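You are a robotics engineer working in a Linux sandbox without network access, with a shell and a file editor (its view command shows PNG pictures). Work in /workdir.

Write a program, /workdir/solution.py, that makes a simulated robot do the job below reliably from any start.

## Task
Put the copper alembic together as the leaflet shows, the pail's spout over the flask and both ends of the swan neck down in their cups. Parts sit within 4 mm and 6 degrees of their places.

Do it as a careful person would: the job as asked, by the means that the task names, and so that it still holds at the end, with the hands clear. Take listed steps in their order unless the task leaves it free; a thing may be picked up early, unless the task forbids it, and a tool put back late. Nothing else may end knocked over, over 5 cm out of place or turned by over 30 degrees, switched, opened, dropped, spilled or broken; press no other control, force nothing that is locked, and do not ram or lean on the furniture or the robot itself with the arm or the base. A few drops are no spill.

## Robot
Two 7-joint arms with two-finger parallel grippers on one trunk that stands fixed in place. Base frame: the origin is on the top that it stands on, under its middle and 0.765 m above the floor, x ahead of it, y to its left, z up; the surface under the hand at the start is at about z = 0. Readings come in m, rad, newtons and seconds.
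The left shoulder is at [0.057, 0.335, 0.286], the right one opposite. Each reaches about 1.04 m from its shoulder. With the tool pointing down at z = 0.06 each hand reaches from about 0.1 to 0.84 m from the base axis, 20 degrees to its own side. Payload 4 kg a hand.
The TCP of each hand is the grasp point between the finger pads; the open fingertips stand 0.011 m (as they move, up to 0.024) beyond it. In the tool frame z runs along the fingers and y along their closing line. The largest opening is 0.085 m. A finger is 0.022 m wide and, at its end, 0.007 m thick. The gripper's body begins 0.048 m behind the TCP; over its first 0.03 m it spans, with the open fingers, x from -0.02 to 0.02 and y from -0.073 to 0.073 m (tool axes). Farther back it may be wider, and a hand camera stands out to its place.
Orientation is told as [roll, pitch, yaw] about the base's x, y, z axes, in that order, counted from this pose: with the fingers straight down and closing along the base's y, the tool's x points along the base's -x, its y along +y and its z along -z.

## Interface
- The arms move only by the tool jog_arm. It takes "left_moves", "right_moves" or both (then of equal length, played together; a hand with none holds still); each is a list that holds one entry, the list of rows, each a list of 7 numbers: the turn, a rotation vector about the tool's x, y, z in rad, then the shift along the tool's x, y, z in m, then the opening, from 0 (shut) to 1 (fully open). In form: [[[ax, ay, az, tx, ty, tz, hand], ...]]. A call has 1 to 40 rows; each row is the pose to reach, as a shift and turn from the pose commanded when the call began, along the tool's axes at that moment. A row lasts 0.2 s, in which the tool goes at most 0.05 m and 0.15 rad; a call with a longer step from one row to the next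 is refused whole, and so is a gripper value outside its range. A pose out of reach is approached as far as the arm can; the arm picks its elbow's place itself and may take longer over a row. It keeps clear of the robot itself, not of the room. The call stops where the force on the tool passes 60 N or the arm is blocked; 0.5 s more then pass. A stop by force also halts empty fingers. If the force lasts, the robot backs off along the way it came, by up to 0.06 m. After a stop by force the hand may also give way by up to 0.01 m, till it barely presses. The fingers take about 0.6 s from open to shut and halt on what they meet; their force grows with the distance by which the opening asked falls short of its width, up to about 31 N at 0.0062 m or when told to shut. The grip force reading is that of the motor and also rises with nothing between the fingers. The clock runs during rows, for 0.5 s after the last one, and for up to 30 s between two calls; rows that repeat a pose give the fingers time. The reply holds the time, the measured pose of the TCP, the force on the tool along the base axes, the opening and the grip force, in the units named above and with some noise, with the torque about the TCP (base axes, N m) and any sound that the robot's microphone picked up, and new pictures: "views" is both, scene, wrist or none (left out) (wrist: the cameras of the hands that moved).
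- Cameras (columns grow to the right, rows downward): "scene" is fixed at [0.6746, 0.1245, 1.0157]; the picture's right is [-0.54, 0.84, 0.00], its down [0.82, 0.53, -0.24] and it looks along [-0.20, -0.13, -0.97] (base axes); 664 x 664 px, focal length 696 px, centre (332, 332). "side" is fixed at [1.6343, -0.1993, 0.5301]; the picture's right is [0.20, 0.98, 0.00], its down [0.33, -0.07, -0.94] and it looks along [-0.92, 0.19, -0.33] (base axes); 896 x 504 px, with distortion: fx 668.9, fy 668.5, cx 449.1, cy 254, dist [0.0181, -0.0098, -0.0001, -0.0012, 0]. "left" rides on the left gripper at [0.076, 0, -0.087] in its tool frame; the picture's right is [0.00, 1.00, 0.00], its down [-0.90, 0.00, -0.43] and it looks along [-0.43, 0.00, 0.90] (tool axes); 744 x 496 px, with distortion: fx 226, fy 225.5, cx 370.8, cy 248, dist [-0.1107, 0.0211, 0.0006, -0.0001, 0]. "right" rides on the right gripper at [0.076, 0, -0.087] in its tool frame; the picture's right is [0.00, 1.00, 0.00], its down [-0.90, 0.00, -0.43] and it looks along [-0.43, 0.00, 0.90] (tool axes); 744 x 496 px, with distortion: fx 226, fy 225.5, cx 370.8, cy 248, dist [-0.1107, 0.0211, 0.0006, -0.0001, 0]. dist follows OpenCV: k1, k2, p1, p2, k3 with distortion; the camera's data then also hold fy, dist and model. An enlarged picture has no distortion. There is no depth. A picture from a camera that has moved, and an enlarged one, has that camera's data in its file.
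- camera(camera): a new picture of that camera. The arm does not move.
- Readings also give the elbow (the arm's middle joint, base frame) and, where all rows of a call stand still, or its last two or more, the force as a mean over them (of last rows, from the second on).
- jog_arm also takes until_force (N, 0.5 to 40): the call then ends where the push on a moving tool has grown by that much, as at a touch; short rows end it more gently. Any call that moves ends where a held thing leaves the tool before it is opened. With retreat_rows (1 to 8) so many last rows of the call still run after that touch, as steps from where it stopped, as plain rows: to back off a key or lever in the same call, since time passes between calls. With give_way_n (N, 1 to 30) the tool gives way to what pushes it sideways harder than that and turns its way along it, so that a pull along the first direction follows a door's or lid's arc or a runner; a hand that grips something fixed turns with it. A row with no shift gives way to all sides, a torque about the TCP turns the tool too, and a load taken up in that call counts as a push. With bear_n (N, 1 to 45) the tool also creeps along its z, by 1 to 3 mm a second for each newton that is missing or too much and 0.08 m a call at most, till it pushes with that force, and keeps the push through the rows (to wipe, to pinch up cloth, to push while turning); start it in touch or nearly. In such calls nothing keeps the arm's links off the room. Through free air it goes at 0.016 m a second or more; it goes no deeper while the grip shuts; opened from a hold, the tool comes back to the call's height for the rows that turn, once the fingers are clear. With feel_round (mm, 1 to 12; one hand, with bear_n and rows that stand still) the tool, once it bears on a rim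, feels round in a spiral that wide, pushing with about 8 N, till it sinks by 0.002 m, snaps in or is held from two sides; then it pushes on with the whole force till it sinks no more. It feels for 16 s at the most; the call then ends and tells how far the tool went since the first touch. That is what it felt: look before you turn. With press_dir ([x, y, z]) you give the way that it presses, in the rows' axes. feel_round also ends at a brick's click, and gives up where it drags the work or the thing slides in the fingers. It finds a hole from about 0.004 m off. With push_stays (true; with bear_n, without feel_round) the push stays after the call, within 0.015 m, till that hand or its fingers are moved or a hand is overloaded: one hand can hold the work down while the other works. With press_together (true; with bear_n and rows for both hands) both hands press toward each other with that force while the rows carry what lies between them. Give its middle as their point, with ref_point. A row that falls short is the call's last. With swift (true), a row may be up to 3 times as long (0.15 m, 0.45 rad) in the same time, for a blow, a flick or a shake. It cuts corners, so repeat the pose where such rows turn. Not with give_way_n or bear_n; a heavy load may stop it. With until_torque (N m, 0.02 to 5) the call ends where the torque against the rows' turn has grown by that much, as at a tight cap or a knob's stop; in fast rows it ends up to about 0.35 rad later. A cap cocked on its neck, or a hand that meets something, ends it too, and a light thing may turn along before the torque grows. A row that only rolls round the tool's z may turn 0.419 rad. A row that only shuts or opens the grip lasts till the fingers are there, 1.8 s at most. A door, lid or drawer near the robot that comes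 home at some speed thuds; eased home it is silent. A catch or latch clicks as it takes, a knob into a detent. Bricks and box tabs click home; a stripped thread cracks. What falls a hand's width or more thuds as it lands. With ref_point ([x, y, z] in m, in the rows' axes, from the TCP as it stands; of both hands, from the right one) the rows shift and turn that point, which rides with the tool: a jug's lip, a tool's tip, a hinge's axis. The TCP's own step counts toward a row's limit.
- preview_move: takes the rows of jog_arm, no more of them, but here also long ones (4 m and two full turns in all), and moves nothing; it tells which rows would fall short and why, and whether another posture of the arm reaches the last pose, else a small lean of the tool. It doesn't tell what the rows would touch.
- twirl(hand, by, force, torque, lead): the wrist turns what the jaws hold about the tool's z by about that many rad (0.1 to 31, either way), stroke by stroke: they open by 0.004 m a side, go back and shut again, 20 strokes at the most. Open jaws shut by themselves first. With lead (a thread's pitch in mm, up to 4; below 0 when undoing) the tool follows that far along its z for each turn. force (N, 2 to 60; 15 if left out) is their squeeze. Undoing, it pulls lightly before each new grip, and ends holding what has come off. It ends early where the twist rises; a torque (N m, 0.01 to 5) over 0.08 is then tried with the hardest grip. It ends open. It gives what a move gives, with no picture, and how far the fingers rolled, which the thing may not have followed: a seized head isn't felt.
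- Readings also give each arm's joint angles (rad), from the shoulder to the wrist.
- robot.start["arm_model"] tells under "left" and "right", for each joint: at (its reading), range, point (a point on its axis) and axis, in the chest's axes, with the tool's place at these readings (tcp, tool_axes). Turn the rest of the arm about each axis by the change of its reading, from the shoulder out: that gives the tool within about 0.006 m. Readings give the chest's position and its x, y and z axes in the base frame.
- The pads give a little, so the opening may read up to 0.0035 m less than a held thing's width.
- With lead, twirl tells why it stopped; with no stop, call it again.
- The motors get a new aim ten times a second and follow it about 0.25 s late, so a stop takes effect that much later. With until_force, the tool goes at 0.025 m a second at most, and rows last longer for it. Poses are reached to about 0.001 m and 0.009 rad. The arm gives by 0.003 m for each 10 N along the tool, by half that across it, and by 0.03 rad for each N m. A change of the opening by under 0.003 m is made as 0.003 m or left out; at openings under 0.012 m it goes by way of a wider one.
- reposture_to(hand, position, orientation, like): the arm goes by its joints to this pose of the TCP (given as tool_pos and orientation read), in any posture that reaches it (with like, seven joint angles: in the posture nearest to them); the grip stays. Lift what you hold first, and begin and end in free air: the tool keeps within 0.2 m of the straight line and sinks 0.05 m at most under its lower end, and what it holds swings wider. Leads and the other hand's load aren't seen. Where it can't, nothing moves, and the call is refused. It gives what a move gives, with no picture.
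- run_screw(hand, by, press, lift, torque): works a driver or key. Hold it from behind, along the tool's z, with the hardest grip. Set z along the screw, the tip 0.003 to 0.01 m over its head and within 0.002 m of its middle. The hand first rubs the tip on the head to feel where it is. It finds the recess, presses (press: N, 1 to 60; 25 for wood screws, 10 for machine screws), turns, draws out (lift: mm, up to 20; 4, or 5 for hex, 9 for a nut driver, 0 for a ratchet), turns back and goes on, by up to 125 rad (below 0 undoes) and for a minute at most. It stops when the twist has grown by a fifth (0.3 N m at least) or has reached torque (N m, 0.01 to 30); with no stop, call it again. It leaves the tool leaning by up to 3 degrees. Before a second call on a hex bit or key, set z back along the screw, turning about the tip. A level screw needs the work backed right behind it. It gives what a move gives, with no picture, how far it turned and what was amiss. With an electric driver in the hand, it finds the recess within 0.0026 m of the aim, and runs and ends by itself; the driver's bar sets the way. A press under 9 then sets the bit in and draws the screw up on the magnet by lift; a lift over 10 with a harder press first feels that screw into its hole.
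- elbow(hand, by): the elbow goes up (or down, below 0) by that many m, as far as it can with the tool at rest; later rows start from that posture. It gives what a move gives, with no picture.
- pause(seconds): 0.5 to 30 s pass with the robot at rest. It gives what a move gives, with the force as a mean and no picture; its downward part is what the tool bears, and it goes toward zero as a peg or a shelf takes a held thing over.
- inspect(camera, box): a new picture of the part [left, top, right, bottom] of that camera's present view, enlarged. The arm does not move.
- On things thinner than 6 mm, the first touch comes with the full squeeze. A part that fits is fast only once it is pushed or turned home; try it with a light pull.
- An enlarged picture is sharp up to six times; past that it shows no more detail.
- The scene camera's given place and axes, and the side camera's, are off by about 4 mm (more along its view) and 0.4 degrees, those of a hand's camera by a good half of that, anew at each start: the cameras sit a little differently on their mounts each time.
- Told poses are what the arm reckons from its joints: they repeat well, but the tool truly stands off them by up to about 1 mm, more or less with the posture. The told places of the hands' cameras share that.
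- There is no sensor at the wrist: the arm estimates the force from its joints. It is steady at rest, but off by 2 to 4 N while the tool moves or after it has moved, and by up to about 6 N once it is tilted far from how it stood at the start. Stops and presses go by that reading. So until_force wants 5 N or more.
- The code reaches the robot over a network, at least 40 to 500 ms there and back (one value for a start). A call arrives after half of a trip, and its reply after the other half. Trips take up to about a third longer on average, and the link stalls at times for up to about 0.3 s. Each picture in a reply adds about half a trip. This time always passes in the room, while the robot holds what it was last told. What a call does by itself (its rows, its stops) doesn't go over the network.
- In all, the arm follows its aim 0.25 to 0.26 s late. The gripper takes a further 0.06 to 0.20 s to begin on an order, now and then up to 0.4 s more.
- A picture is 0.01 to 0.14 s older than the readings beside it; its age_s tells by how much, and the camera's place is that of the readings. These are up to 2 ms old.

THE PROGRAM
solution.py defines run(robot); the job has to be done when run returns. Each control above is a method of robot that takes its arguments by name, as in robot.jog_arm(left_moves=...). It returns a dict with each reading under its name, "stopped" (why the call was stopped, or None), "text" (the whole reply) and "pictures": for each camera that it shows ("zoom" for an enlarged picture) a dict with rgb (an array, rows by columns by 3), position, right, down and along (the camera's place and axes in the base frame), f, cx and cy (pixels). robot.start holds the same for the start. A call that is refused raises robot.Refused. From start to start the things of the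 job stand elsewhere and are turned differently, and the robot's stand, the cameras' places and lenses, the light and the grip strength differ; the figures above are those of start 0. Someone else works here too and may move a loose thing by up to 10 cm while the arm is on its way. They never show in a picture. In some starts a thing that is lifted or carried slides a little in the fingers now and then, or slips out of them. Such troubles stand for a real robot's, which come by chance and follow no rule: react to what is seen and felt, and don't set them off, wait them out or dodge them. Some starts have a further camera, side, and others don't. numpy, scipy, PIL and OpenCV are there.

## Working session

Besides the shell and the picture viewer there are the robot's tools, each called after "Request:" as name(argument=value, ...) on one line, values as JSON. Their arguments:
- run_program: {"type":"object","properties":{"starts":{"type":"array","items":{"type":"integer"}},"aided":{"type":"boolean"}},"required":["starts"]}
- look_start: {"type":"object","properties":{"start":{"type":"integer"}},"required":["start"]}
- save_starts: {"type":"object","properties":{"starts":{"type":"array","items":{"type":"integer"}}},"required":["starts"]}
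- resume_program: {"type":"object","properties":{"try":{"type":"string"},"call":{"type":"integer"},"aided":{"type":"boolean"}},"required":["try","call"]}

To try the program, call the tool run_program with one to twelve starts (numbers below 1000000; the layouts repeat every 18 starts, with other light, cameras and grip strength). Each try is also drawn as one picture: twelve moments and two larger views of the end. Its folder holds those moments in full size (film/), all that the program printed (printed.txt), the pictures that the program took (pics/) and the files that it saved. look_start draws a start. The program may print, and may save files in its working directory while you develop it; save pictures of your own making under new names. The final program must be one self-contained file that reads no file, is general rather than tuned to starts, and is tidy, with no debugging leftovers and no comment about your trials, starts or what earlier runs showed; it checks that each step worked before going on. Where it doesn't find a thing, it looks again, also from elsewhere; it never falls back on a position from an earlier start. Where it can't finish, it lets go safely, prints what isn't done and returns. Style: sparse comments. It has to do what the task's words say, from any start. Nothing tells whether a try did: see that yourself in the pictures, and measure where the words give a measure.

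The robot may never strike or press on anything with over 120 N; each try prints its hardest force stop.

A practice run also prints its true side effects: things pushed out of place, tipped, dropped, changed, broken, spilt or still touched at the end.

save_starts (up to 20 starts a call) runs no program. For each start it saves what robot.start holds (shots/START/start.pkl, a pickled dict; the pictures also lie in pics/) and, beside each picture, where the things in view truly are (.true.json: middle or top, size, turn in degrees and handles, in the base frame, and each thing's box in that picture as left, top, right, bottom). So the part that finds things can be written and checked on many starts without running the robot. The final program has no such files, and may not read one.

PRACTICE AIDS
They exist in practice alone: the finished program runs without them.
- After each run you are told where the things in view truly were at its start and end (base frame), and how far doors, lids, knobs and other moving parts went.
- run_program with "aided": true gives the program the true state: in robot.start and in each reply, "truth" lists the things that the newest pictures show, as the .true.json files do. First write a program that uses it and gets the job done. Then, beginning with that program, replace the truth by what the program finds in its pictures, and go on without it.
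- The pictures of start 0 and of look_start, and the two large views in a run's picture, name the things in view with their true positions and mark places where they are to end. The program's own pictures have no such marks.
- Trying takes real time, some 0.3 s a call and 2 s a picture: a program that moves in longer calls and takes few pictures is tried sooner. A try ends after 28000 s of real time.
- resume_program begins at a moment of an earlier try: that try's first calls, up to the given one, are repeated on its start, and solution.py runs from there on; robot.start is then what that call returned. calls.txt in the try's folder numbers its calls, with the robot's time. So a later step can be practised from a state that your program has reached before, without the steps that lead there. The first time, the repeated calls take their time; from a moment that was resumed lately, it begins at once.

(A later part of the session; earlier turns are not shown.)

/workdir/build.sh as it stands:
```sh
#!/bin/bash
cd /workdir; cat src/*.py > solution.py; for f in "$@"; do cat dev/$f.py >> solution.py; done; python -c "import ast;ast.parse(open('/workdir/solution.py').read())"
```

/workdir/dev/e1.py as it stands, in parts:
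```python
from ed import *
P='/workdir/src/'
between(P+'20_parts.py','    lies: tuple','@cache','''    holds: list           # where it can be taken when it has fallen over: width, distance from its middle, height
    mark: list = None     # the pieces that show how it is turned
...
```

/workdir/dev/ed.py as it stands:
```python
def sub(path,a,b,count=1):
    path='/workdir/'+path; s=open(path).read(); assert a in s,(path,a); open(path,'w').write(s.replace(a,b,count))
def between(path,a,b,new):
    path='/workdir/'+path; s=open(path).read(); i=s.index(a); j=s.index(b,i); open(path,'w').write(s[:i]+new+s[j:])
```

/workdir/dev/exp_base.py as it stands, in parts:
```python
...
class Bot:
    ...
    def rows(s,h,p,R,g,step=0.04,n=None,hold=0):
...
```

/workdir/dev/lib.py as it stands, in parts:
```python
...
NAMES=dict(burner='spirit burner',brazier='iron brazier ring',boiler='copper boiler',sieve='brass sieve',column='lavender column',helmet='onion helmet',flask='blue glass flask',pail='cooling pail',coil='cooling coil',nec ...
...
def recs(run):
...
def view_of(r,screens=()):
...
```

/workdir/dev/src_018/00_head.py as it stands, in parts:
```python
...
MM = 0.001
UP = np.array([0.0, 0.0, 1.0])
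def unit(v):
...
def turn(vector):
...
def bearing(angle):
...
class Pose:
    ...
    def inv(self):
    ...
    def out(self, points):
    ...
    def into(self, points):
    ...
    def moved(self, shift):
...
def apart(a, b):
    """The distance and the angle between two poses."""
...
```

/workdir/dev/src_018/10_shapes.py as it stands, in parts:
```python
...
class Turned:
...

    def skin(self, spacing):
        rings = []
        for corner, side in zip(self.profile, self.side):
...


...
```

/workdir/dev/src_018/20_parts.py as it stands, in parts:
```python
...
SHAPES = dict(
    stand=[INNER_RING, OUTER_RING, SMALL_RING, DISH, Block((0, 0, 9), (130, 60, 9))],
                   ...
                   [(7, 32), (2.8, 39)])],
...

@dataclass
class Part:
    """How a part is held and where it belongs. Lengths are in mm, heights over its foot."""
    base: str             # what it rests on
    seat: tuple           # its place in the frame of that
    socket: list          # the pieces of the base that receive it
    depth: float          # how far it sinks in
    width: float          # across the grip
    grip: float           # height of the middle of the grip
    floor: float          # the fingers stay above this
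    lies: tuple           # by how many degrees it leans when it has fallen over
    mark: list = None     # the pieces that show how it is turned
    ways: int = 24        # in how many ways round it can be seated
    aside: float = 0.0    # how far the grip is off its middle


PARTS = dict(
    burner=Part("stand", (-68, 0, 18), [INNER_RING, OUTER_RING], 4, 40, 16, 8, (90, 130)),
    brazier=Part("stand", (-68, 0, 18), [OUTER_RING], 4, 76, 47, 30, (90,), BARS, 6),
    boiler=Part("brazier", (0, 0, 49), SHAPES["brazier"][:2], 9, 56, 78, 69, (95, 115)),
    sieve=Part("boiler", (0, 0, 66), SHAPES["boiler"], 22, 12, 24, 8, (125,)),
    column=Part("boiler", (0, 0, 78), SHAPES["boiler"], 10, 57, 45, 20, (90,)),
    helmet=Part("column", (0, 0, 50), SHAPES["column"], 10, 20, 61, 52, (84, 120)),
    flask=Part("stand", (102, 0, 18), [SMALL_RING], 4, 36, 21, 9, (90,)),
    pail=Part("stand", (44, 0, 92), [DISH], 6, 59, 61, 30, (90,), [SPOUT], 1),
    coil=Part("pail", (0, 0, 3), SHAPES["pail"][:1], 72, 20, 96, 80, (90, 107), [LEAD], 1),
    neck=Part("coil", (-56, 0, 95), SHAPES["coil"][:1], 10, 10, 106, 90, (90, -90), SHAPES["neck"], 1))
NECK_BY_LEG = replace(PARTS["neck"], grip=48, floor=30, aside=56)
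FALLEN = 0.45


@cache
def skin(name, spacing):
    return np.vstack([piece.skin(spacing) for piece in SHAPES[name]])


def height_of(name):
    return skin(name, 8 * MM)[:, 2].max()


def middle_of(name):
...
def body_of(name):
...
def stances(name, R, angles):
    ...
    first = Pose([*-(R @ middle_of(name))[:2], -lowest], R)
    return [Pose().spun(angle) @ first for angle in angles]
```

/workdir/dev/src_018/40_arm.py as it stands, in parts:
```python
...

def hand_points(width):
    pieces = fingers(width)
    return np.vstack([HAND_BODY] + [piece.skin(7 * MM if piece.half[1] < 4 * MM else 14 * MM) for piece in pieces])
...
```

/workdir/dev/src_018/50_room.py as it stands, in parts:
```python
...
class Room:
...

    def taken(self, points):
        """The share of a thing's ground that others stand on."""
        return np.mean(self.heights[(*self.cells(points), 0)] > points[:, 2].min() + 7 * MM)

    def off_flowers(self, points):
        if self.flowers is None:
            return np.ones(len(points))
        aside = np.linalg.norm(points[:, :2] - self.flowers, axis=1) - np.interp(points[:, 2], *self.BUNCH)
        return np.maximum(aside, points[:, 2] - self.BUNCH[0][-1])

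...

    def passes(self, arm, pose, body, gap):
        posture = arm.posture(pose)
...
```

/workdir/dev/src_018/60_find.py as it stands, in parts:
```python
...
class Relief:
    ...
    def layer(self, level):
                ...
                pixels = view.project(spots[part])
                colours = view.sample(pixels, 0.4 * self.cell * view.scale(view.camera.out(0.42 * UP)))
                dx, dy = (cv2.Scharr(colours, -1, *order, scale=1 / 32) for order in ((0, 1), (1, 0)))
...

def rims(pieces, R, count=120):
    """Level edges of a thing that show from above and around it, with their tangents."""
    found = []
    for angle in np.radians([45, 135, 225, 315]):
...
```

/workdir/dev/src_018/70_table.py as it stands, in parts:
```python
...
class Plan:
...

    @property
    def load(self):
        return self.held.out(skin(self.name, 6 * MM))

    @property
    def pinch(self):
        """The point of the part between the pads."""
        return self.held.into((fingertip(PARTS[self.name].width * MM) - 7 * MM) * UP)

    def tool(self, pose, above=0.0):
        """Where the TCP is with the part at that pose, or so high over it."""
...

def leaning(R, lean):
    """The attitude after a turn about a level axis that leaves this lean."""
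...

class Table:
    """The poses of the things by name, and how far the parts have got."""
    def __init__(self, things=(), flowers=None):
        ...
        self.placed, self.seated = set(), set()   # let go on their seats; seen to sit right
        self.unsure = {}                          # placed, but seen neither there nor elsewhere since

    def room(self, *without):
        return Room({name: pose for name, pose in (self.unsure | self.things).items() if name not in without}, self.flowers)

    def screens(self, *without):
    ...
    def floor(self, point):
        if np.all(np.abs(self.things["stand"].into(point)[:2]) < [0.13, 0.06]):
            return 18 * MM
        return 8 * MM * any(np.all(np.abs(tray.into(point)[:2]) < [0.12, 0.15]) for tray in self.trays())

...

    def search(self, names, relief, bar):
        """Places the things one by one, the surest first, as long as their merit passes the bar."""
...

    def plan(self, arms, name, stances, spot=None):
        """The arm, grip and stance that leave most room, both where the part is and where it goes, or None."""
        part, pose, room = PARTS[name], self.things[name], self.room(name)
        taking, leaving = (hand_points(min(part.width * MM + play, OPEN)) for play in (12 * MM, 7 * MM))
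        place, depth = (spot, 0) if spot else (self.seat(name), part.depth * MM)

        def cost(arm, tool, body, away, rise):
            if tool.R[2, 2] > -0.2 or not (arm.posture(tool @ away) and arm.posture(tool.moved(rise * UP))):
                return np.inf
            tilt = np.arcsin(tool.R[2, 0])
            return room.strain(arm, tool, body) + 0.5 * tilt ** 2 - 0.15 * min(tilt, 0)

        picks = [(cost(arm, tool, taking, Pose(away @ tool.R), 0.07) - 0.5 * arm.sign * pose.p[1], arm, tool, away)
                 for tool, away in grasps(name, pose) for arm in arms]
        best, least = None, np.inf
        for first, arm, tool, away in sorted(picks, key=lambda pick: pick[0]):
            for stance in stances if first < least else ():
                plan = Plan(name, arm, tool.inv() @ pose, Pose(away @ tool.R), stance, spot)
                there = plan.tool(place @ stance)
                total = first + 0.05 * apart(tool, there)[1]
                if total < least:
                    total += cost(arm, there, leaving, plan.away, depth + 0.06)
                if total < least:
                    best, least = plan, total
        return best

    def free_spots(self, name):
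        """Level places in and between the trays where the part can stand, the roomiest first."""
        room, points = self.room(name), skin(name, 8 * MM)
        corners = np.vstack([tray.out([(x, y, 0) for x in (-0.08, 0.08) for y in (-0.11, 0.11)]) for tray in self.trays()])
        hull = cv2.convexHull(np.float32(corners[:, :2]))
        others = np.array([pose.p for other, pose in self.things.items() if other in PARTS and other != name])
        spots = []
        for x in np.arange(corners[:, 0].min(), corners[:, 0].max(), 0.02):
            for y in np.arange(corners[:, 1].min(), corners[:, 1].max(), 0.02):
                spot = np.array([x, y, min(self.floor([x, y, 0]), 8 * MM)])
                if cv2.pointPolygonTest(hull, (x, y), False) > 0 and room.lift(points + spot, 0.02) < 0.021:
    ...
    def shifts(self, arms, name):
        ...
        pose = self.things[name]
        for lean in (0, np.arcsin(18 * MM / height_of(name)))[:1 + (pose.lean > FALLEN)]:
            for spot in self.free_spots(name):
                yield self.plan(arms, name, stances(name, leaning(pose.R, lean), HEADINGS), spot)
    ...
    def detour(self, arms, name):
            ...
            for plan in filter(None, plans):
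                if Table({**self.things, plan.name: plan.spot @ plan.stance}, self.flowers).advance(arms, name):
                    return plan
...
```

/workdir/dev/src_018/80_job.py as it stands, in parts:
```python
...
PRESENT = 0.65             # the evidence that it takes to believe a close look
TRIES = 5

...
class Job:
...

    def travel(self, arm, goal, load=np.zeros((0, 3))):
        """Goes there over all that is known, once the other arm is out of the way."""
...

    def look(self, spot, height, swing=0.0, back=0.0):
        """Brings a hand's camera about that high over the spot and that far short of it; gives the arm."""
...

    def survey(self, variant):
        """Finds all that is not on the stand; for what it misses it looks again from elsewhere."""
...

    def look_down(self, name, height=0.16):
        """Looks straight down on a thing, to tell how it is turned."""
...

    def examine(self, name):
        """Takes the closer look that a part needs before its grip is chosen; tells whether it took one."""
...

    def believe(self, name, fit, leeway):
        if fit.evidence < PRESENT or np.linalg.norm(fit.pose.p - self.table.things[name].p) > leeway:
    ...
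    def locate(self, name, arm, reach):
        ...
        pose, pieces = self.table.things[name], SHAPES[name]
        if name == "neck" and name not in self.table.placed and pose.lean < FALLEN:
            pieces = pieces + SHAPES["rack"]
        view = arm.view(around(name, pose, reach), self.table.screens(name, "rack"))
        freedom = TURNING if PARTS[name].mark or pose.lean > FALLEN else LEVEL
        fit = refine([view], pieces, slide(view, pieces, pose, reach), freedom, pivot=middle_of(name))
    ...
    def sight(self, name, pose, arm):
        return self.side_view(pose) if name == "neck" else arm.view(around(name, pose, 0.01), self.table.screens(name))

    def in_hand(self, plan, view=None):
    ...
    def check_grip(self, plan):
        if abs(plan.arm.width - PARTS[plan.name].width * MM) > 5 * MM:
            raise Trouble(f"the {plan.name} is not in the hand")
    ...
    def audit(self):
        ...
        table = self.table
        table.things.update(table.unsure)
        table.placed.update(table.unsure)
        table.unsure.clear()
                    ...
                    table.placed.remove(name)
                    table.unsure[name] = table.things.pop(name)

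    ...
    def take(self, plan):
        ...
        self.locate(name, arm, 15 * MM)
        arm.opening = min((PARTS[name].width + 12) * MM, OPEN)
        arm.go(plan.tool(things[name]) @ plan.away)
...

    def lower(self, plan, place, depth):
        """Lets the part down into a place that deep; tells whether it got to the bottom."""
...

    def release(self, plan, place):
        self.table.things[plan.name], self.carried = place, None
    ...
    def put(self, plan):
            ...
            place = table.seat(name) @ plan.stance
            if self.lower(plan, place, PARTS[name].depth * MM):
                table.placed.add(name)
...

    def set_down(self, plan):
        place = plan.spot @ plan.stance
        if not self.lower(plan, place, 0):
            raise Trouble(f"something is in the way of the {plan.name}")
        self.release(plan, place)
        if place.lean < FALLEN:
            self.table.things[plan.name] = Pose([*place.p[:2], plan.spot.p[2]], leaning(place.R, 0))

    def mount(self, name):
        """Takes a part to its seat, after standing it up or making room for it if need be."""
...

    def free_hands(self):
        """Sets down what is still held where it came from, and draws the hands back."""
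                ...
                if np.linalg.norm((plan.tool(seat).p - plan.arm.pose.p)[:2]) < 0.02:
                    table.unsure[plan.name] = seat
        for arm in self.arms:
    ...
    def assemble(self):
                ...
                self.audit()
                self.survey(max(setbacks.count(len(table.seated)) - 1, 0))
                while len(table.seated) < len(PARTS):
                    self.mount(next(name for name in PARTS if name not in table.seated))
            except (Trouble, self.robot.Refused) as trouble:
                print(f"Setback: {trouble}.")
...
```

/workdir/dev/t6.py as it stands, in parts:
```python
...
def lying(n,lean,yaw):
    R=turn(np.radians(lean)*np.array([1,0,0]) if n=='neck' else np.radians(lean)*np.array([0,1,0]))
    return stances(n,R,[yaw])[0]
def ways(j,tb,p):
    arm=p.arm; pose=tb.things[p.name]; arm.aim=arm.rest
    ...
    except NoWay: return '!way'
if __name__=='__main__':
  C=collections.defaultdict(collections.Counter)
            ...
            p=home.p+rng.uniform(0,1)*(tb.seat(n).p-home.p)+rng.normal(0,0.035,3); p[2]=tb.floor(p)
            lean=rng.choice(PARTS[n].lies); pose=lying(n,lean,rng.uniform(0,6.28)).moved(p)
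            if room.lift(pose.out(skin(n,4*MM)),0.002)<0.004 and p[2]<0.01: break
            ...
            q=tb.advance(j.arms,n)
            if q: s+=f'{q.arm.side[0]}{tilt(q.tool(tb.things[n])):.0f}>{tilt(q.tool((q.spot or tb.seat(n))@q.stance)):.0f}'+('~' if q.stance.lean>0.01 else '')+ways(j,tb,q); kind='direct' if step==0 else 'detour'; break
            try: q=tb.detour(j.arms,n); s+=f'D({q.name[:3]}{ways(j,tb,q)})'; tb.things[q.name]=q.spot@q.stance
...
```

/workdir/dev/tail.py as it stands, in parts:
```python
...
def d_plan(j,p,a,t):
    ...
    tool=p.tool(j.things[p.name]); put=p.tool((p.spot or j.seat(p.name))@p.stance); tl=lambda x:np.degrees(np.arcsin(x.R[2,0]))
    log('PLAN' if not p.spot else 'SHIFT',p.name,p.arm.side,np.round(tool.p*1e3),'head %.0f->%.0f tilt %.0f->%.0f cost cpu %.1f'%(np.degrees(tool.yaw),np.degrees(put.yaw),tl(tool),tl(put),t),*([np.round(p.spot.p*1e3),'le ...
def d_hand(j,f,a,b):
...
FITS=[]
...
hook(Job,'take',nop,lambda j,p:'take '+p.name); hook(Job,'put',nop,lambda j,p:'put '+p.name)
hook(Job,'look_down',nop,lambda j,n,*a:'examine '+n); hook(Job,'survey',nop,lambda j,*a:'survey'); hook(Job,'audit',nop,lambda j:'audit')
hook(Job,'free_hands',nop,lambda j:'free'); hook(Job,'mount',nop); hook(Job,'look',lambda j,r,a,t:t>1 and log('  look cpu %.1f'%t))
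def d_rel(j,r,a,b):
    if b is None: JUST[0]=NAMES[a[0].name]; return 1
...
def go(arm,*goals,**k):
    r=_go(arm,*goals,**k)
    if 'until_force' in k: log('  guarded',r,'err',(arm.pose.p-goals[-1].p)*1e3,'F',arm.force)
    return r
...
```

```bash
cd /workdir/dev; sed -i "s#^P='/workdir/src/'#P='src/'#" e1.py; cat >> e1.py <<'E'
sub(P+'20_parts.py','''    return [Pose().spun(angle) @ first for angle in angles]
''','''    return [Pose().spun(angle) @ first for angle in angles]


def size_of(name):
    """How far a thing reaches from its middle."""
    return np.linalg.norm(skin(name, 8 * MM) - middle_of(name), axis=1).max()
''')
sub(P+'10_shapes.py','''    def skin(self, spacing):
        lines =''','''    def contains(self, points):
        return (np.abs(self.pose.into(points)) < self.half).all(1)

    def skin(self, spacing):
        lines =''')
sub(P+'40_arm.py','def hand_points','@cache\ndef hand_points')
between(P+'50_room.py','    def taken','    def off_flowers','''    def taken(self, points):
        """The share of a thing's ground that others stand on."""
        return np.mean(self.heights[(*self.cells(points), 0)] > points[:, 2].min() + 7 * MM)

    def sunk(self, points):
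        """The share of a thing that would lie inside others."""
        return np.mean(self.heights[(*self.cells(points), 0)] > points[:, 2] + 7 * MM)

''')
between(P+'50_room.py','    def way','    def passes','''    def way(self, arm, start, goal, body, lowest=0.0):
        """Legs of poses to the goal: straight up, across like a string drawn over all that is there, and down."""
        length, angle = apart(start, goal)
        shares = np.linspace(0, 1, int(max(length / 0.012, angle / 0.06)) + 3)
        aside = unit(np.cross(UP, goal.p - start.p)) * np.sin(np.pi * shares)[:, None]
        line = arm.line(start, goal, shares)
        for margin, gap, height in dict.fromkeys([(0.02, 0.02, lowest), (0.02, 0.02, 0.0), (0.01, 0.0, 0.0)]):
            for bow in (0, 0.05, -0.05, 0.1, -0.1, 0.17, -0.17, 0.25, -0.25):
                poses = [pose.moved(bow * shift) for pose, shift in zip(line, aside)]
                lifts = taut([max(self.lift(pose.out(body), margin), height - pose.p[2],
                                  self.lift(pose.out(np.outer([-0.24, -0.28, -WRIST], UP)), margin + 0.046))
                              for pose in poses])
                poses = [pose.moved(lift * UP) for pose, lift in zip(poses, lifts)]
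                if all(self.passes(arm, pose, body, gap) for pose in poses[1:]):
                    return [start, poses[0]], poses, [poses[-1], goal]
        raise NoWay(f"the {arm.side} arm has no clear way")

''')
sub(P+'60_find.py','0.4 * self.cell * view.scale(view.camera.out(0.42 * UP))','0.4 * self.cell * view.focal[0] / view.camera.p[2]')
sub(P+'60_find.py','''

def rims(''','''
    def guesses(self, name, floors, count):
        """The likeliest poses of a part that may stand, lean or lie on floors of these heights, with their scores."""
        found = []
        for lean in np.radians(range(-105, 106, 15) if name == "neck" else range(0, 151, 15)):
            swing = size_of(name) * (1 if name == "neck" else np.sin(lean))
            angles = np.linspace(0, 2 * np.pi, int(2 * np.pi * swing / (9 * MM)) + 1, False)
            poses = [pose.moved(floor * UP) for pose in stances(name, turn([lean, 0, 0]), angles) for floor in floors]
            found += self.candidates(body_of(name), poses, count)
        return sorted(found, key=lambda guess: -guess[0])


def rims(''')
T=P+'70_table.py'
between(T,'@dataclass\nclass Plan','def leaning','''@dataclass
class Plan:
    name: str
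    arm: Arm
    width: float        # of the part between the pads
    held: Pose          # the part in the tool's frame
    away: Pose          # where the tool is clear of the part, in that frame
    stance: Pose        # how the part is turned at its new place
    spot: Pose = None   # that place, unless it is the seat

    @property
    def load(self):
        return self.held.out(skin(self.name, 6 * MM))

    @property
    def pinch(self):
        """The point of the part between the pads."""
        return self.held.into((fingertip(self.width) - 7 * MM) * UP)

    def tool(self, pose, above=0.0):
        """Where the TCP is with the part at that pose, or so high over it."""
        return (pose @ self.held.inv()).moved(above * UP)


def standing_grasps(name, pose):
    """Ways to take a part at its grip: the pose of the TCP, the shift that leads away from it, and the width."""
    part = PARTS[name]
    rise = max(height_of(name) - (part.grip - 40) * MM, 0.06) * pose.R[:, 2]
    for heading in (0, np.pi) if name == "neck" else HEADINGS - pose.yaw:
        for tilt in TILTS:
            tips = max(part.grip - 7, part.floor + 7 * abs(np.sin(tilt)) + 4 * (1 - np.cos(tilt)))
            R = attitude(heading, tilt)
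            tcp = (tips + 6 * np.cos(tilt)) * MM * UP - R[:, 2] * (fingertip(part.width * MM) - 6 * MM)
            yield pose @ Pose(tcp, R), rise, part.width * MM


def pinches(name, pose):
    """Where the pads can close on a fallen part, and along which line: across it, or from end to end."""
    axis, points = pose.R[:, 2], skin(name, 3 * MM)
    level = unit(np.cross(UP, axis))
    for width, aside, height in np.array(PARTS[name].holds) * MM:
        for roll in (0, 0.3, -0.3):
            yield pose.out([aside, 0, height]), turn(roll * axis) @ level, width
    if height_of(name) < OPEN - 9 * MM:
        rim = min(points[np.abs(points[:, 2] - end) < MM, 1].max() for end in (0, height_of(name)))
        yield pose.out(middle_of(name)) + (rim - 3 * MM) * np.cross(axis, level), axis, height_of(name)


def fallen_grasps(name, pose, room):
    """The same for a part that lies; the fingertips keep just off the ground."""
    points = pose.out(skin(name, 3 * MM))
    for middle, closing, width in pinches(name, pose):
        upward = unit(UP - closing[2] * closing)
        hand = fingers(width + 2 * MM)
        corners = np.array([(x, y * (width / 2 + gap), fingertip(width))
                            for x in (0.011, -0.011) for y in (1, -1) for gap in (3 * MM, 13 * MM)])
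        for y in (closing, -closing):
            for tilt in np.radians(range(-45, 70, 5)):
                z = -turn(tilt * y) @ upward
                tool = Pose(middle - (fingertip(width) - 9 * MM) * z, np.stack([np.cross(y, z), y, z], 1))
                tool = tool.moved(room.lift(tool.out(corners), 2 * MM) * upward)
                overlap = np.max((middle - tool.out(corners)) @ upward)
                if overlap > 2.5 * MM and not any(block.contains(tool.into(points)).any() for block in hand):
                    yield tool, -0.065 * z, width


''')
sub(T,'''    def room(self, *without):
        return Room({name: pose for name, pose in (self.unsure | self.things).items() if name not in without}, self.flowers)
''','''    def ghosts(self):
        return {name: self.things["stand"] @ pose for name, pose in self.unsure.items() if "stand" in self.things}

    def room(self, *without):
        return Room({name: pose for name, pose in (self.ghosts() | self.things).items() if name not in without}, self.flowers)
''')
sub(T,"# placed, but seen neither there nor elsewhere since","# placed but not seen since, in the stand's frame")
sub(T,'''        if np.all(np.abs(self.things["stand"].into(point)[:2]) < [0.13, 0.06]):
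            return 18 * MM
''','')
sub(T,'min(self.floor([x, y, 0]), 8 * MM)','self.floor([x, y, 0])')
sub(T,'''    def search(self''','''    def strays(self, name, relief):
        """The likeliest poses of a part that was not found standing, well apart from each other."""
        room, kept = self.room(name, "rack"), []
        leads = [Lead(name, pose, score, relief.views) for score, pose in relief.guesses(name, (2 * MM, 14 * MM), 20)]
        for lead in sorted(leads, key=lambda lead: -lead.score * lead.tint ** 0.5):
            middle = lead.pose.out(middle_of(name))
            if room.sunk(lead.points) < 0.2 and all(np.linalg.norm(middle - other) > 0.03 for other, _ in kept):
                kept.append((middle, lead.pose))
        return [pose for _, pose in kept]

    def search(self''')
between(T,'    def plan(self','    def free_spots','''    def plan(self, arms, name, stances, spot=None):
        """The arm, grip and stance that leave most room, both where the part is and where it goes, or None."""
        pose, room = self.things[name], self.room(name)
        place, rise = (spot, 0.03) if spot else (self.seat(name), PARTS[name].depth * MM + 0.06)

        def cost(arm, tool, opening, away, rise):
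            if tool.R[2, 2] > -0.2 or not (arm.posture(tool @ away) and arm.posture(tool.moved(rise * UP))):
                return np.inf
            tilt = np.arcsin(tool.R[2, 0])
            return room.strain(arm, tool, hand_points(min(opening, OPEN))) + 0.5 * tilt ** 2 - 0.15 * min(tilt, 0)

        def passable(plan, tool, there):
            try:
                room.way(plan.arm, plan.arm.rest, tool @ plan.away, hand_points(OPEN))
                room.way(plan.arm, tool, there.moved(rise * UP), np.vstack([hand_points(plan.width), plan.load]))
                room.way(plan.arm, there @ plan.away, plan.arm.rest, hand_points(OPEN))
                return True
            except NoWay:
                return False

        grasps = fallen_grasps(name, pose, room) if pose.lean > FALLEN else standing_grasps(name, pose)
        picks = [(cost(arm, tool, width + 12 * MM, Pose(away @ tool.R), 0.07) - 0.5 * arm.sign * pose.p[1], tool,
                  Plan(name, arm, width, tool.inv() @ pose, Pose(away @ tool.R), Pose(), spot))
                 for tool, away, width in grasps for arm in arms]
        best, least = None, np.inf
        for first, tool, plan in sorted(picks, key=lambda pick: pick[0]):
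            for stance in stances if first < least else ():
                there = plan.tool(place @ stance)
                total = first + 0.05 * apart(tool, there)[1]
                if total < least:
                    total += cost(plan.arm, there, plan.width + 7 * MM, plan.away, rise)
                if total < least and (pose.lean < FALLEN or passable(plan, tool, there)):
                    best, least = replace(plan, stance=stance), total
        return best

''')
sub(T,'''        for lean in (0, np.arcsin(18 * MM / height_of(name)))[:1 + (pose.lean > FALLEN)]:
''','''        for lean in np.arcsin(np.array([0, 12, 24] if pose.lean > FALLEN else [0]) * MM / height_of(name)):
''')
J=P+'80_job.py'
between(J,'    def travel','    def look(self','''    def travel(self, arm, goal, load=None):
        """Goes there over all that is known, once the other arm is out of the way."""
        room = self.table.room()
        for other in self.arms:
            if other is not arm and max(apart(other.aim, other.rest)) > 0.03:
                other.follow(room.way(other, other.aim, other.rest, hand_points(other.width), OVER_PARTS), 0.03)
        hand = hand_points(max(arm.width, arm.opening))
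        if load is None:
            arm.follow(room.way(arm, arm.aim, goal, hand, OVER_PARTS), 0.03)
        else:
            arm.follow(room.way(arm, arm.aim, goal, np.vstack([hand, load])), 0.022)

''')
sub(J,'TRIES = 5','OVER_PARTS = 0.145         # an empty hand travels this high, in case a part has been moved\nTRIES = 5')
between(J,'    def survey','    def look_down','''    def sweep(self, number):
        """Takes a camera over the table, from another side each time; gives the arm and the spot under it."""
        for spot in SWEEP[::(-1) ** number]:
            yield self.look(spot, 0.42, *SLANTS[number % len(SLANTS)]), spot

    def find_furniture(self, first):
        table, views, wanted = self.table, [], FURNITURE
        left, right = self.arms
        for arm, tool in ((right, Pose((0.34, -0.25, 0.42), attitude(0, 0.55))),
                          (left, Pose((0.42, 0.04, 0.42), attitude(-1.0, 0.85)))):
            self.travel(arm, tool)
            views.append(arm.overview())
        table.flowers = find_flowers(views)
        for number, bar in enumerate(MERITS, first):
            views += [arm.overview() for arm, _ in self.sweep(number)]
            table.things = {name: pose for name, pose in table.things.items() if name not in (*wanted, *PARTS)}
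            table.search(wanted, Relief(views, *AREA, 5 * MM), bar)
            wanted = [name for name in wanted if name not in table.things]
            if not wanted:
                break
        if "stand" in wanted:
            raise Trouble("the stand is not to be seen")
        self.look_down("stand", 0.2)

    def find_parts(self, first):
        """Finds all parts that are not on the stand; for what it misses it looks again from elsewhere."""
        table, views = self.table, []
        wanted = [name for name in PARTS if name not in table.placed]
        for number, bar in enumerate(MERITS, first):
            if not wanted:
                break
            views += [arm.view(spot + 0.23 * CIRCLE) for arm, spot in self.sweep(number)]
            table.things = {name: pose for name, pose in table.things.items() if name not in wanted}
            table.search(wanted, Relief(views, *AREA, 2 * MM), bar)
            if "neck" in table.things and "neck" in wanted:
                table.things.setdefault("rack", table.things["neck"])
            for name in wanted:
                if name not in table.things:
                    any(self.study(name, guess) for guess in table.strays(name, Relief(views, *AREA, 3 * MM))[:3])
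            wanted = [name for name in wanted if name not in table.things]

    def study(self, name, guess):
        """Measures a part from three sides, however it stands or lies there; tells whether it is there at all."""
        table, part = self.table, PARTS[name]
        middle, reach = guess.out(middle_of(name)), size_of(name) + 0.03
        views = [self.look(middle, 0.22, *slant).view(middle + reach * CIRCLE, table.screens(name, "rack")) for slant in SLANTS]
        guesses = Relief(views, middle[:2] - reach, middle[:2] + reach, 2 * MM).guesses(name, (0, 8 * MM, 18 * MM), 2)
        fit = max((refine(views, body_of(name), start, FREE, (5, 3, 2, 1), middle_of(name))
                   for start in [guess] + [pose for _, pose in guesses[:8]]), key=lambda fit: fit.evidence)
        if part.mark and name != "neck":
            fit.pose = swivel(views, part.mark, SHAPES[name], fit.pose, np.radians(np.arange(0, 360 / part.ways, 4)))
        fit = refine(views, SHAPES[name], fit.pose, FREE, (3, 2, 1, 0.6), middle_of(name))
        if fit.evidence > PRESENT:
            table.things[name] = fit.pose
            table.unsure.pop(name, None)
        return fit.evidence > PRESENT

''')
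sub(J,'SWEEP =','FREE = np.array([5 * MM] * 3 + [0.15] * 3)\nCIRCLE = np.array([bearing(angle) for angle in HEADINGS])\nSWEEP =')
between(J,'    def examine','    def believe','''    def examine(self, name, closely):
        """Takes the look that a part needs before its grip is chosen."""
        pose = self.table.things[name]
        if closely or pose.lean > 0:
            if not self.study(name, pose):
                raise Trouble(f"the {name} is not where it was")
        elif PARTS[name].mark and name != "neck":
            self.look_down(name)

''')
sub(J,'''        if name == "neck" and name not in self.table.placed and pose.lean < FALLEN:
''','''        if name == "neck" and max(apart(pose, self.table.things.get("rack", Pose())) / [8 * MM, 0.06]) < 1:
''')
sub(J,'if PARTS[name].mark or pose.lean > FALLEN else LEVEL','if PARTS[name].mark or pose.lean > 0.1 else LEVEL')
sub(J,'''        return self.side_view(pose) if name == "neck" else arm.view(around(name, pose, 0.01), self.table.screens(name))
''','''        if name == "neck" and abs(unit(pose.into((arm.pose @ arm.lens).p) - middle_of(name))[1]) < 0.5:
            return self.side_view(pose)
        return arm.view(around(name, pose, 0.01), self.table.screens(name))
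''')
sub(J,'abs(plan.arm.width - PARTS[plan.name].width * MM)','abs(plan.arm.width - plan.width)')
sub(J,'''        table.things.update(table.unsure)
''','''        table.things.update(table.ghosts())
''')
sub(J,'table.unsure[name] = table.things.pop(name)','table.unsure[name] = table.things["stand"].inv() @ table.things.pop(name)')
sub(J,'table.unsure[plan.name] = seat','table.unsure[plan.name] = table.things["stand"].inv() @ seat')
sub(J,'min((PARTS[name].width + 12) * MM, OPEN)','min(plan.width + 12 * MM, OPEN)')
between(J,'    def lower','    def release','''    def lower(self, plan, place, depth, play):
        """Lets the part down into a place that deep; tells whether it got within the play of the bottom."""
        arm = plan.arm
        self.travel(arm, plan.tool(place, depth + 24 * MM), plan.load)
        arm.go(plan.tool(place, depth + play + 6 * MM))
        self.in_hand(plan)
        arm.go(plan.tool(place, depth + play + MM))
        for stir in (1.3 * MM, 0):
            arm.go(plan.tool(place, -0.7 * play), step=0.005, until_force=10)
            self.check_grip(plan)
            if arm.pose.p[2] > plan.tool(place, play).p[2]:
                self.in_hand(plan)
            short = arm.pose.p[2] - plan.tool(place).p[2]
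            if short < play:
                return True
            if stir:
                arm.jog([plan.tool(place.moved(stir * way), short - 2 * MM) for way in CIRCLE[::2]])
        return False

''')
sub(J,'PARTS[name].depth * MM):','PARTS[name].depth * MM, 2.2 * MM):')
sub(J,'self.lower(plan, place, 0)','self.lower(plan, place, 0, 5 * MM)')
sub(J,'''        if place.lean < FALLEN:
''','''        if plan.upright:
''')
between(J,'    def mount','    def free_hands','''    def mount(self, name, again):
        """Takes a part to its seat, after standing it up or making room for it if need be."""
        table = self.table
        if name not in table.things:
            raise Trouble(f"the {name} is not to be seen")
        for move in range(5):
            self.examine(name, again or move > 0)
            plan = table.advance(self.arms, name) or table.detour(self.arms, name)
            if plan.name != name:
                self.examine(plan.name, False)
                plan = table.detour(self.arms, name)
            self.take(plan)
            if not plan.spot:
                return self.put(plan)
            self.set_down(plan)
        raise Trouble(f"the {name} cannot be brought to its seat")

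''')
sub(J,'''                self.survey(max(setbacks.count(len(table.seated)) - 1, 0))
                while len(table.seated) < len(PARTS):
                    self.mount(next(name for name in PARTS if name not in table.seated))
''','''                first = max(setbacks.count(len(table.seated)) - 1, 0)
                if not table.placed:
                    self.find_furniture(first)
                    self.audit()
                self.find_parts(first)
                while len(table.seated) < len(PARTS):
                    self.mount(next(name for name in PARTS if name not in table.seated), len(table.seated) in setbacks)
''')
sub(J,'''        if plan.upright:
            self.table.things[plan.name] = Pose([*place.p[:2], plan.spot.p[2]], leaning(place.R, 0))
''','''        if place.lean < rocking(plan.name) + 0.1:
            self.table.things[plan.name] = Pose([*place.p[:2], plan.spot.p[2]], leaning(place.R, 0))
''')
sub(T,'''        for lean in np.arcsin(np.array([0, 12, 24] if pose.lean > FALLEN else [0]) * MM / height_of(name)):
''','''        for lean in np.linspace(0, rocking(name), 3 if pose.lean > FALLEN else 1):
''')
sub(T,'''class Table:''','''def rocking(name):
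    """A lean from which a part safely rocks back onto its foot."""
    return np.arcsin(24 * MM / height_of(name))


class Table:''')
sub(T,'''Table({**self.things, plan.name: plan.spot @ plan.stance}, self.flowers)''','''Table({**self.things, plan.name: plan.result}, self.flowers)''')
sub(T,'''    def tool(self, pose, above=0.0):''','''    @property
    def result(self):
        """How the part comes to rest on its spot."""
        place = self.spot @ self.stance
        return Pose(self.spot.p, leaning(place.R, 0)) if place.lean < rocking(self.name) + 0.1 else place

    def tool(self, pose, above=0.0):''')
between(J,'    def set_down','    def mount','''    def set_down(self, plan):
        if not self.lower(plan, plan.spot @ plan.stance, 0, 5 * MM):
            raise Trouble(f"something is in the way of the {plan.name}")
        self.release(plan, plan.result)

''')
E
python e1.py && cd .. && ./build.sh && python -c "import solution"; cat > dev/h2.py <<'E'
from lib import *
import time
def middle(T,n):
    t=T[NAMES[n]]; return np.array(t['centre'])
for run in sys.argv[1:]:
    R=recs(run); A=[r for r in R if r['tag']=='after'][:5]; T=A[-1]['truth']; st=A[-1]['state']
    views=[view_of(r) for r in A]; rel=Relief(views,*AREA,3*MM)
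    tb=Table({n:Pose(*p) for n,p in st['things'].items() if n in FURNITURE+('rack',)})
    for n in PARTS:
        t=time.time(); S=tb.strays(n,rel)
        M=[s.out(middle_of(n)) for s in S]
        keep=[i for i,m in enumerate(M) if all(np.linalg.norm(m-middle(T,o))>0.04 or np.linalg.norm(m-middle(T,n))<0.025 for o in PARTS if o!=n)]
        d=[np.linalg.norm(M[i]-middle(T,n))*1e3 for i in keep]; k=[i for i,x in enumerate(d) if x<30]
        print(run,n,'tilt',T[NAMES[n]]['tilt'],'rank',k[:1],*(['err %.0f lean %.0f'%(d[k[0]],np.degrees(S[keep[k[0]]].lean))] if k else []),'cpu %.0f'%(time.time()-t),flush=True)
E
cd dev; export OMP_NUM_THREADS=1 OPENBLAS_NUM_THREADS=1; (python h2.py 017_start13 > h2a.txt 2>&1 &) ; timeout 560 python h2.py 017_start38 ; cat h2a.txt
```

```text
017_start38 burner tilt 3 rank [0] err 12 lean 150 cpu 8
017_start38 brazier tilt 2 rank [0] err 1 lean 0 cpu 13
017_start38 boiler tilt 22 rank [0] err 7 lean 0 cpu 14
017_start38 sieve tilt 0 rank [0] err 2 lean 0 cpu 7
017_start38 column tilt 91 rank [11] err 3 lean 90 cpu 11
017_start38 helmet tilt 108 rank [0] err 19 lean 0 cpu 11
017_start38 flask tilt 77 rank [0] err 10 lean 90 cpu 9
017_start38 pail tilt 91 rank [0] err 20 lean 90 cpu 17
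017_start38 coil tilt 90 rank [0] err 8 lean 90 cpu 15
017_start38 neck tilt 4 rank [0] err 16 lean 15 cpu 44
017_start13 burner tilt 0 rank [0] err 8 lean 150 cpu 8
017_start13 brazier tilt 22 rank [0] err 10 lean 15 cpu 13
017_start13 boiler tilt 19 rank [0] err 7 lean 0 cpu 14
017_start13 sieve tilt 127 rank [0] err 15 lean 150 cpu 7
017_start13 column tilt 90 rank [1] err 7 lean 90 cpu 11
017_start13 helmet tilt 119 rank [0] err 18 lean 150 cpu 11
017_start13 flask tilt 90 rank [0] err 2 lean 90 cpu 9
017_start13 pail tilt 90 rank [0] err 19 lean 105 cpu 17
017_start13 coil tilt 90 rank [1] err 3 lean 90 cpu 15
017_start13 neck tilt 97 rank [0] err 8 lean 90 cpu 44
```

```bash
cd /workdir/dev; cat > slip.py <<'E'

# ---- experiment: the harness opens the fingers during a carry
_spy=Spy.__getattr__; DROPPED={}; RNG=[None]; FROM=[0]
def spy(s,name):
    call=_spy(s,name)
    def slipping(**kw):
        j=JOB[0]; p=j and j.carried
        if RNG[0] is None:
            RNG[0]=np.random.default_rng(int(s.start['right_tool_pos'][0]*1e6)+int(s.start['pictures']['scene']['rgb'].sum())); FROM[0]=int(RNG[0].choice(FIRSTS))
        key=p and p.arm.side+'_moves'
        if name!='jog_arm' or not p or p.spot or key not in kw or len(kw[key][0])<14 or not TAG[0].startswith('put') or DROPPED.get(p.name) or list(PARTS).index(p.name)<FROM[0]: return call(**kw)
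        DROPPED[p.name]=1; rows=kw[key][0]; k=int(RNG[0].integers(8,min(22,len(rows)-3)))
        kw[key]=[[[*r[:6],0.0 if i<k else min(1.0,(p.arm.width+0.012)/OPEN)] for i,r in enumerate(rows[:k+3])]]
        r=dict(call(**kw)); r['stopped']='emulated slip'; log('DROP',p.name,'row',k,'of',len(rows),'tcp',np.round(np.array(r[p.arm.side+'_tool_pos'])*1e3))
        s.robot.pause(seconds=1); return r
    return slipping
Spy.__getattr__=spy
FIRSTS=[0,0,3,5,7,9]
E
cat > e2.py <<'E'
from ed import *
sub('dev/tail.py',"hook(Job,'survey',nop,lambda j,*a:'survey');","hook(Job,'find_parts',nop,lambda j,*a:'survey'); hook(Job,'find_furniture',nop,lambda j,*a:'furniture');")
sub('dev/tail.py',"def d_rel(","""def d_study(j,r,a,t):
    n=a[0]; f=FITS[0]; T=TRUTH.get(NAMES[n]); m=f.pose.out(middle_of(n)+[0.0153*(n=='pail'),0,0])
    log('STUDY',n,r,fs(f),'at',np.round(m*1e3),'lean %.0f'%np.degrees(f.pose.lean),'guess off %.0f'%(np.linalg.norm(a[1].out(middle_of(n))-f.pose.out(middle_of(n)))*1e3),*(['| truth err',np.round((m-T['centre'])*1e3),'tilt',T['tilt']] if T else []),'cpu %.0f'%t)
    RECS[-1]['guess']=(a[1].p,a[1].R)
hook(Job,'study',d_study,lambda j,n,*a:'study '+n); hook(Job,'set_down',nop,lambda j,p:'down '+p.name)
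_jog=Arm.jog
def jog(arm,poses,**k):
    r=_jog(arm,poses,**k)
    if not r and not k: log('   jog short',arm.side,apart(arm.pose,poses[-1])*[1e3,57.3],'joints',np.round(arm.joints,2).tolist(),'goal',np.round(poses[-1].p*1e3),'rows',len(poses))
    return r
Arm.jog=jog
def d_rel(""")
sub('dev/tail.py',"    r=_go(arm,*goals,**k)\n","    lag=(arm.pose.p-arm.aim.p)*1e3; r=_go(arm,*goals,**k)\n")
sub('dev/tail.py',"'F',arm.force)","'F',arm.force,'lag',lag)")
sub('dev/tail.py',"'head %.0f->%.0f tilt %.0f->%.0f cost cpu %.1f'%(","'w%.0f head %.0f->%.0f tilt %.0f->%.0f %s cpu %.1f'%(p.width*1e3,")
sub('dev/tail.py',"tl(tool),tl(put),t)","tl(tool),tl(put),'cost' if j.things[p.name].lean<0.1 else 'FALLEN',t)")
sub('dev/t6.py',"R=turn(np.radians(lean)*np.array([1,0,0]) if n=='neck' else np.radians(lean)*np.array([0,1,0]))","R=turn(np.radians(lean)*np.array([1,0,0]))@turn(UP*np.random.default_rng(int(yaw*100)).choice([-1,1])*2.1*(n=='pail'))")
sub('dev/t6.py',"PARTS[n].lies","dict(burner=(132,132,90),boiler=(20,100),sieve=(127,),helmet=(119,),neck=(90,-90)).get(n,(90,))")
between('dev/t6.py',"def ways","if __name__","def ways(j,tb,p): return ''\n")
sub('dev/t6.py',"s+=f'{q.arm.side[0]}","s+=f'w{q.width*1e3:.0f}{q.arm.side[0]}")
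E
python e2.py; cd /workdir; ./build.sh tail slip; cd dev; export OMP_NUM_THREADS=1 OPENBLAS_NUM_THREADS=1; (timeout 560 python t6.py 0 9 > t6a.txt 2>&1 &) ; timeout 560 python t6.py 9 18 ; cat t6a.txt
```

```text
9 bur132 w40l-30>64~|bra90 w76l42>-45|boi20 w56r2>-0|sie127 w48r-10>61~|col90 w57r-45>45|hel119 D(hel)w60l61>-45~|fla90 w36l-40>50|pai90 w59l30>-60|coi90 w20l-38>50|nec90 D(nec)w10r35>-55 60
10 bur132 w40l-40>54~|bra90 w76r33>-55|boi100 D(boi)w56l47>-50|sie127 D(sie)w48l-15>56~|col90 w57r5>71~|hel119 w60l52>-55~|fla90 w36r-24>65|pai90 w59l-40>50|coi90 w20l-40>50|nec-90 w10l-45>45 39
11 bur132 w40l50>-44~|bra90 w58l30>12~|boi100 NONE|sie127 w48l20>-51~|col90 w57l-20>70|hel119 D(hel)w60l-24>74~|fla90 D(fla)w36r-29>48~|pai90 w59l-40>50|coi90 w51l-38>50|nec90 D(nec)w10l-45>45 240
12 bur132 D(bur)w40l-45>49~|bra90 w76l33>-55|boi100 w56l47>-50|sie127 w48l-10>61~|col90 D(col)w57l-19>70|hel119 w60l-45>74|fla90 w36l5>69~|pai90 w59l-14>75|coi90 w20l-45>45|nec-90 w10l-45>45 45
13 bur132 NONE|bra90 w76l42>-45|boi20 w56l12>10|sie127 D(sie)w12l-35>64~|col90 w57l-30>60|hel119 w60l-34>75~|fla90 w36l14>-50~|pai90 w59l-40>50|coi90 w20l-45>45|nec90 NONE 165
0 bur90 w40l35>-36~|bra90 w76l47>-40|boi100 w56r-29>70|sie127 w48r-15>56~|col90 w57r-25>65|hel119 w60r-29>69~|fla90 w36l-10>67~|pai90 w59l-24>65|coi90 w51l33>-55|nec90 D(nec)w10l60>-30 29
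3 bur132 w40l-29>64~|bra90 w76l-42>45|boi20 w56r4>10|sie127 w12r-35>64~|col90 w57r-20>70|hel119 w60r-25>73~|fla90 w36l14>-50~|pai90 w59l-29>60|coi90 w51l-20>70|nec90 w10r-45>45 22
4 bur132 D(bra)w40l65>-48~|bra90 w76l-5>73~|boi100 NONE|sie127 D(sie)w48l-10>61~|col90 w57r-0>66~|hel119 D(hel)w20l55>-64|fla90 w36l-10>68~|pai90 w59l-30>60|coi90 w20l-24>65|nec90 D(nec)w10r-45>45 252
5 bur132 w40l65>-48~|bra90 w76l35>-55|boi20 w56r20>40|sie127 w48l-20>51~|col90 w57r10>76~|hel119 D(hel)w60r43>-55~|fla90 w36l-30>60|pai90 w59l-35>55|coi90 w20l-35>55|nec90 D(nec)w10r35>-55 58
6 bur90 w40l-14>56~|bra90 w76l-10>68~|boi20 w56r3>20|sie127 w48r-20>51~|col90 w57r-14>75|hel119 D(hel)w20r-35>74~|fla90 w36l-30>60|pai90 w59l19>-61~|coi90 w20l24>-65|nec90 w10r-40>50 43
7 bur90 w40l30>-41~|bra90 w76r33>-55|boi20 w56r18>-0|sie127 w12r-35>64~|col90 w57r0>78~|hel119 D(hel)w20l50>-69|fla90 w36l-10>67~|pai90 w59l-45>45|coi90 w51l-19>70|nec-90 w10l-25>65 44
1 bur90 w40r-20>51~|bra90 w76l33>-55|boi100 w56r38>-60|sie127 w12r-35>64~|col90 w57l-5>73~|hel119 w20r-30>68~|fla90 w36l-35>55|pai90 w59l-24>65|coi90 w51l0>77~|nec-90 w10l-45>45 36
2 bur132 D(bur)w40l-45>49~|bra90 w76l42>-45|boi100 w56r-29>70|sie127 D(sie)w12r-40>59~|col90 w57r-35>55|hel119 D(hel)w60r61>-55|fla90 w36l-45>45|pai90 w59l-45>45|coi90 w51l-45>45|nec90 D(nec)w10l65>-25 50
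```

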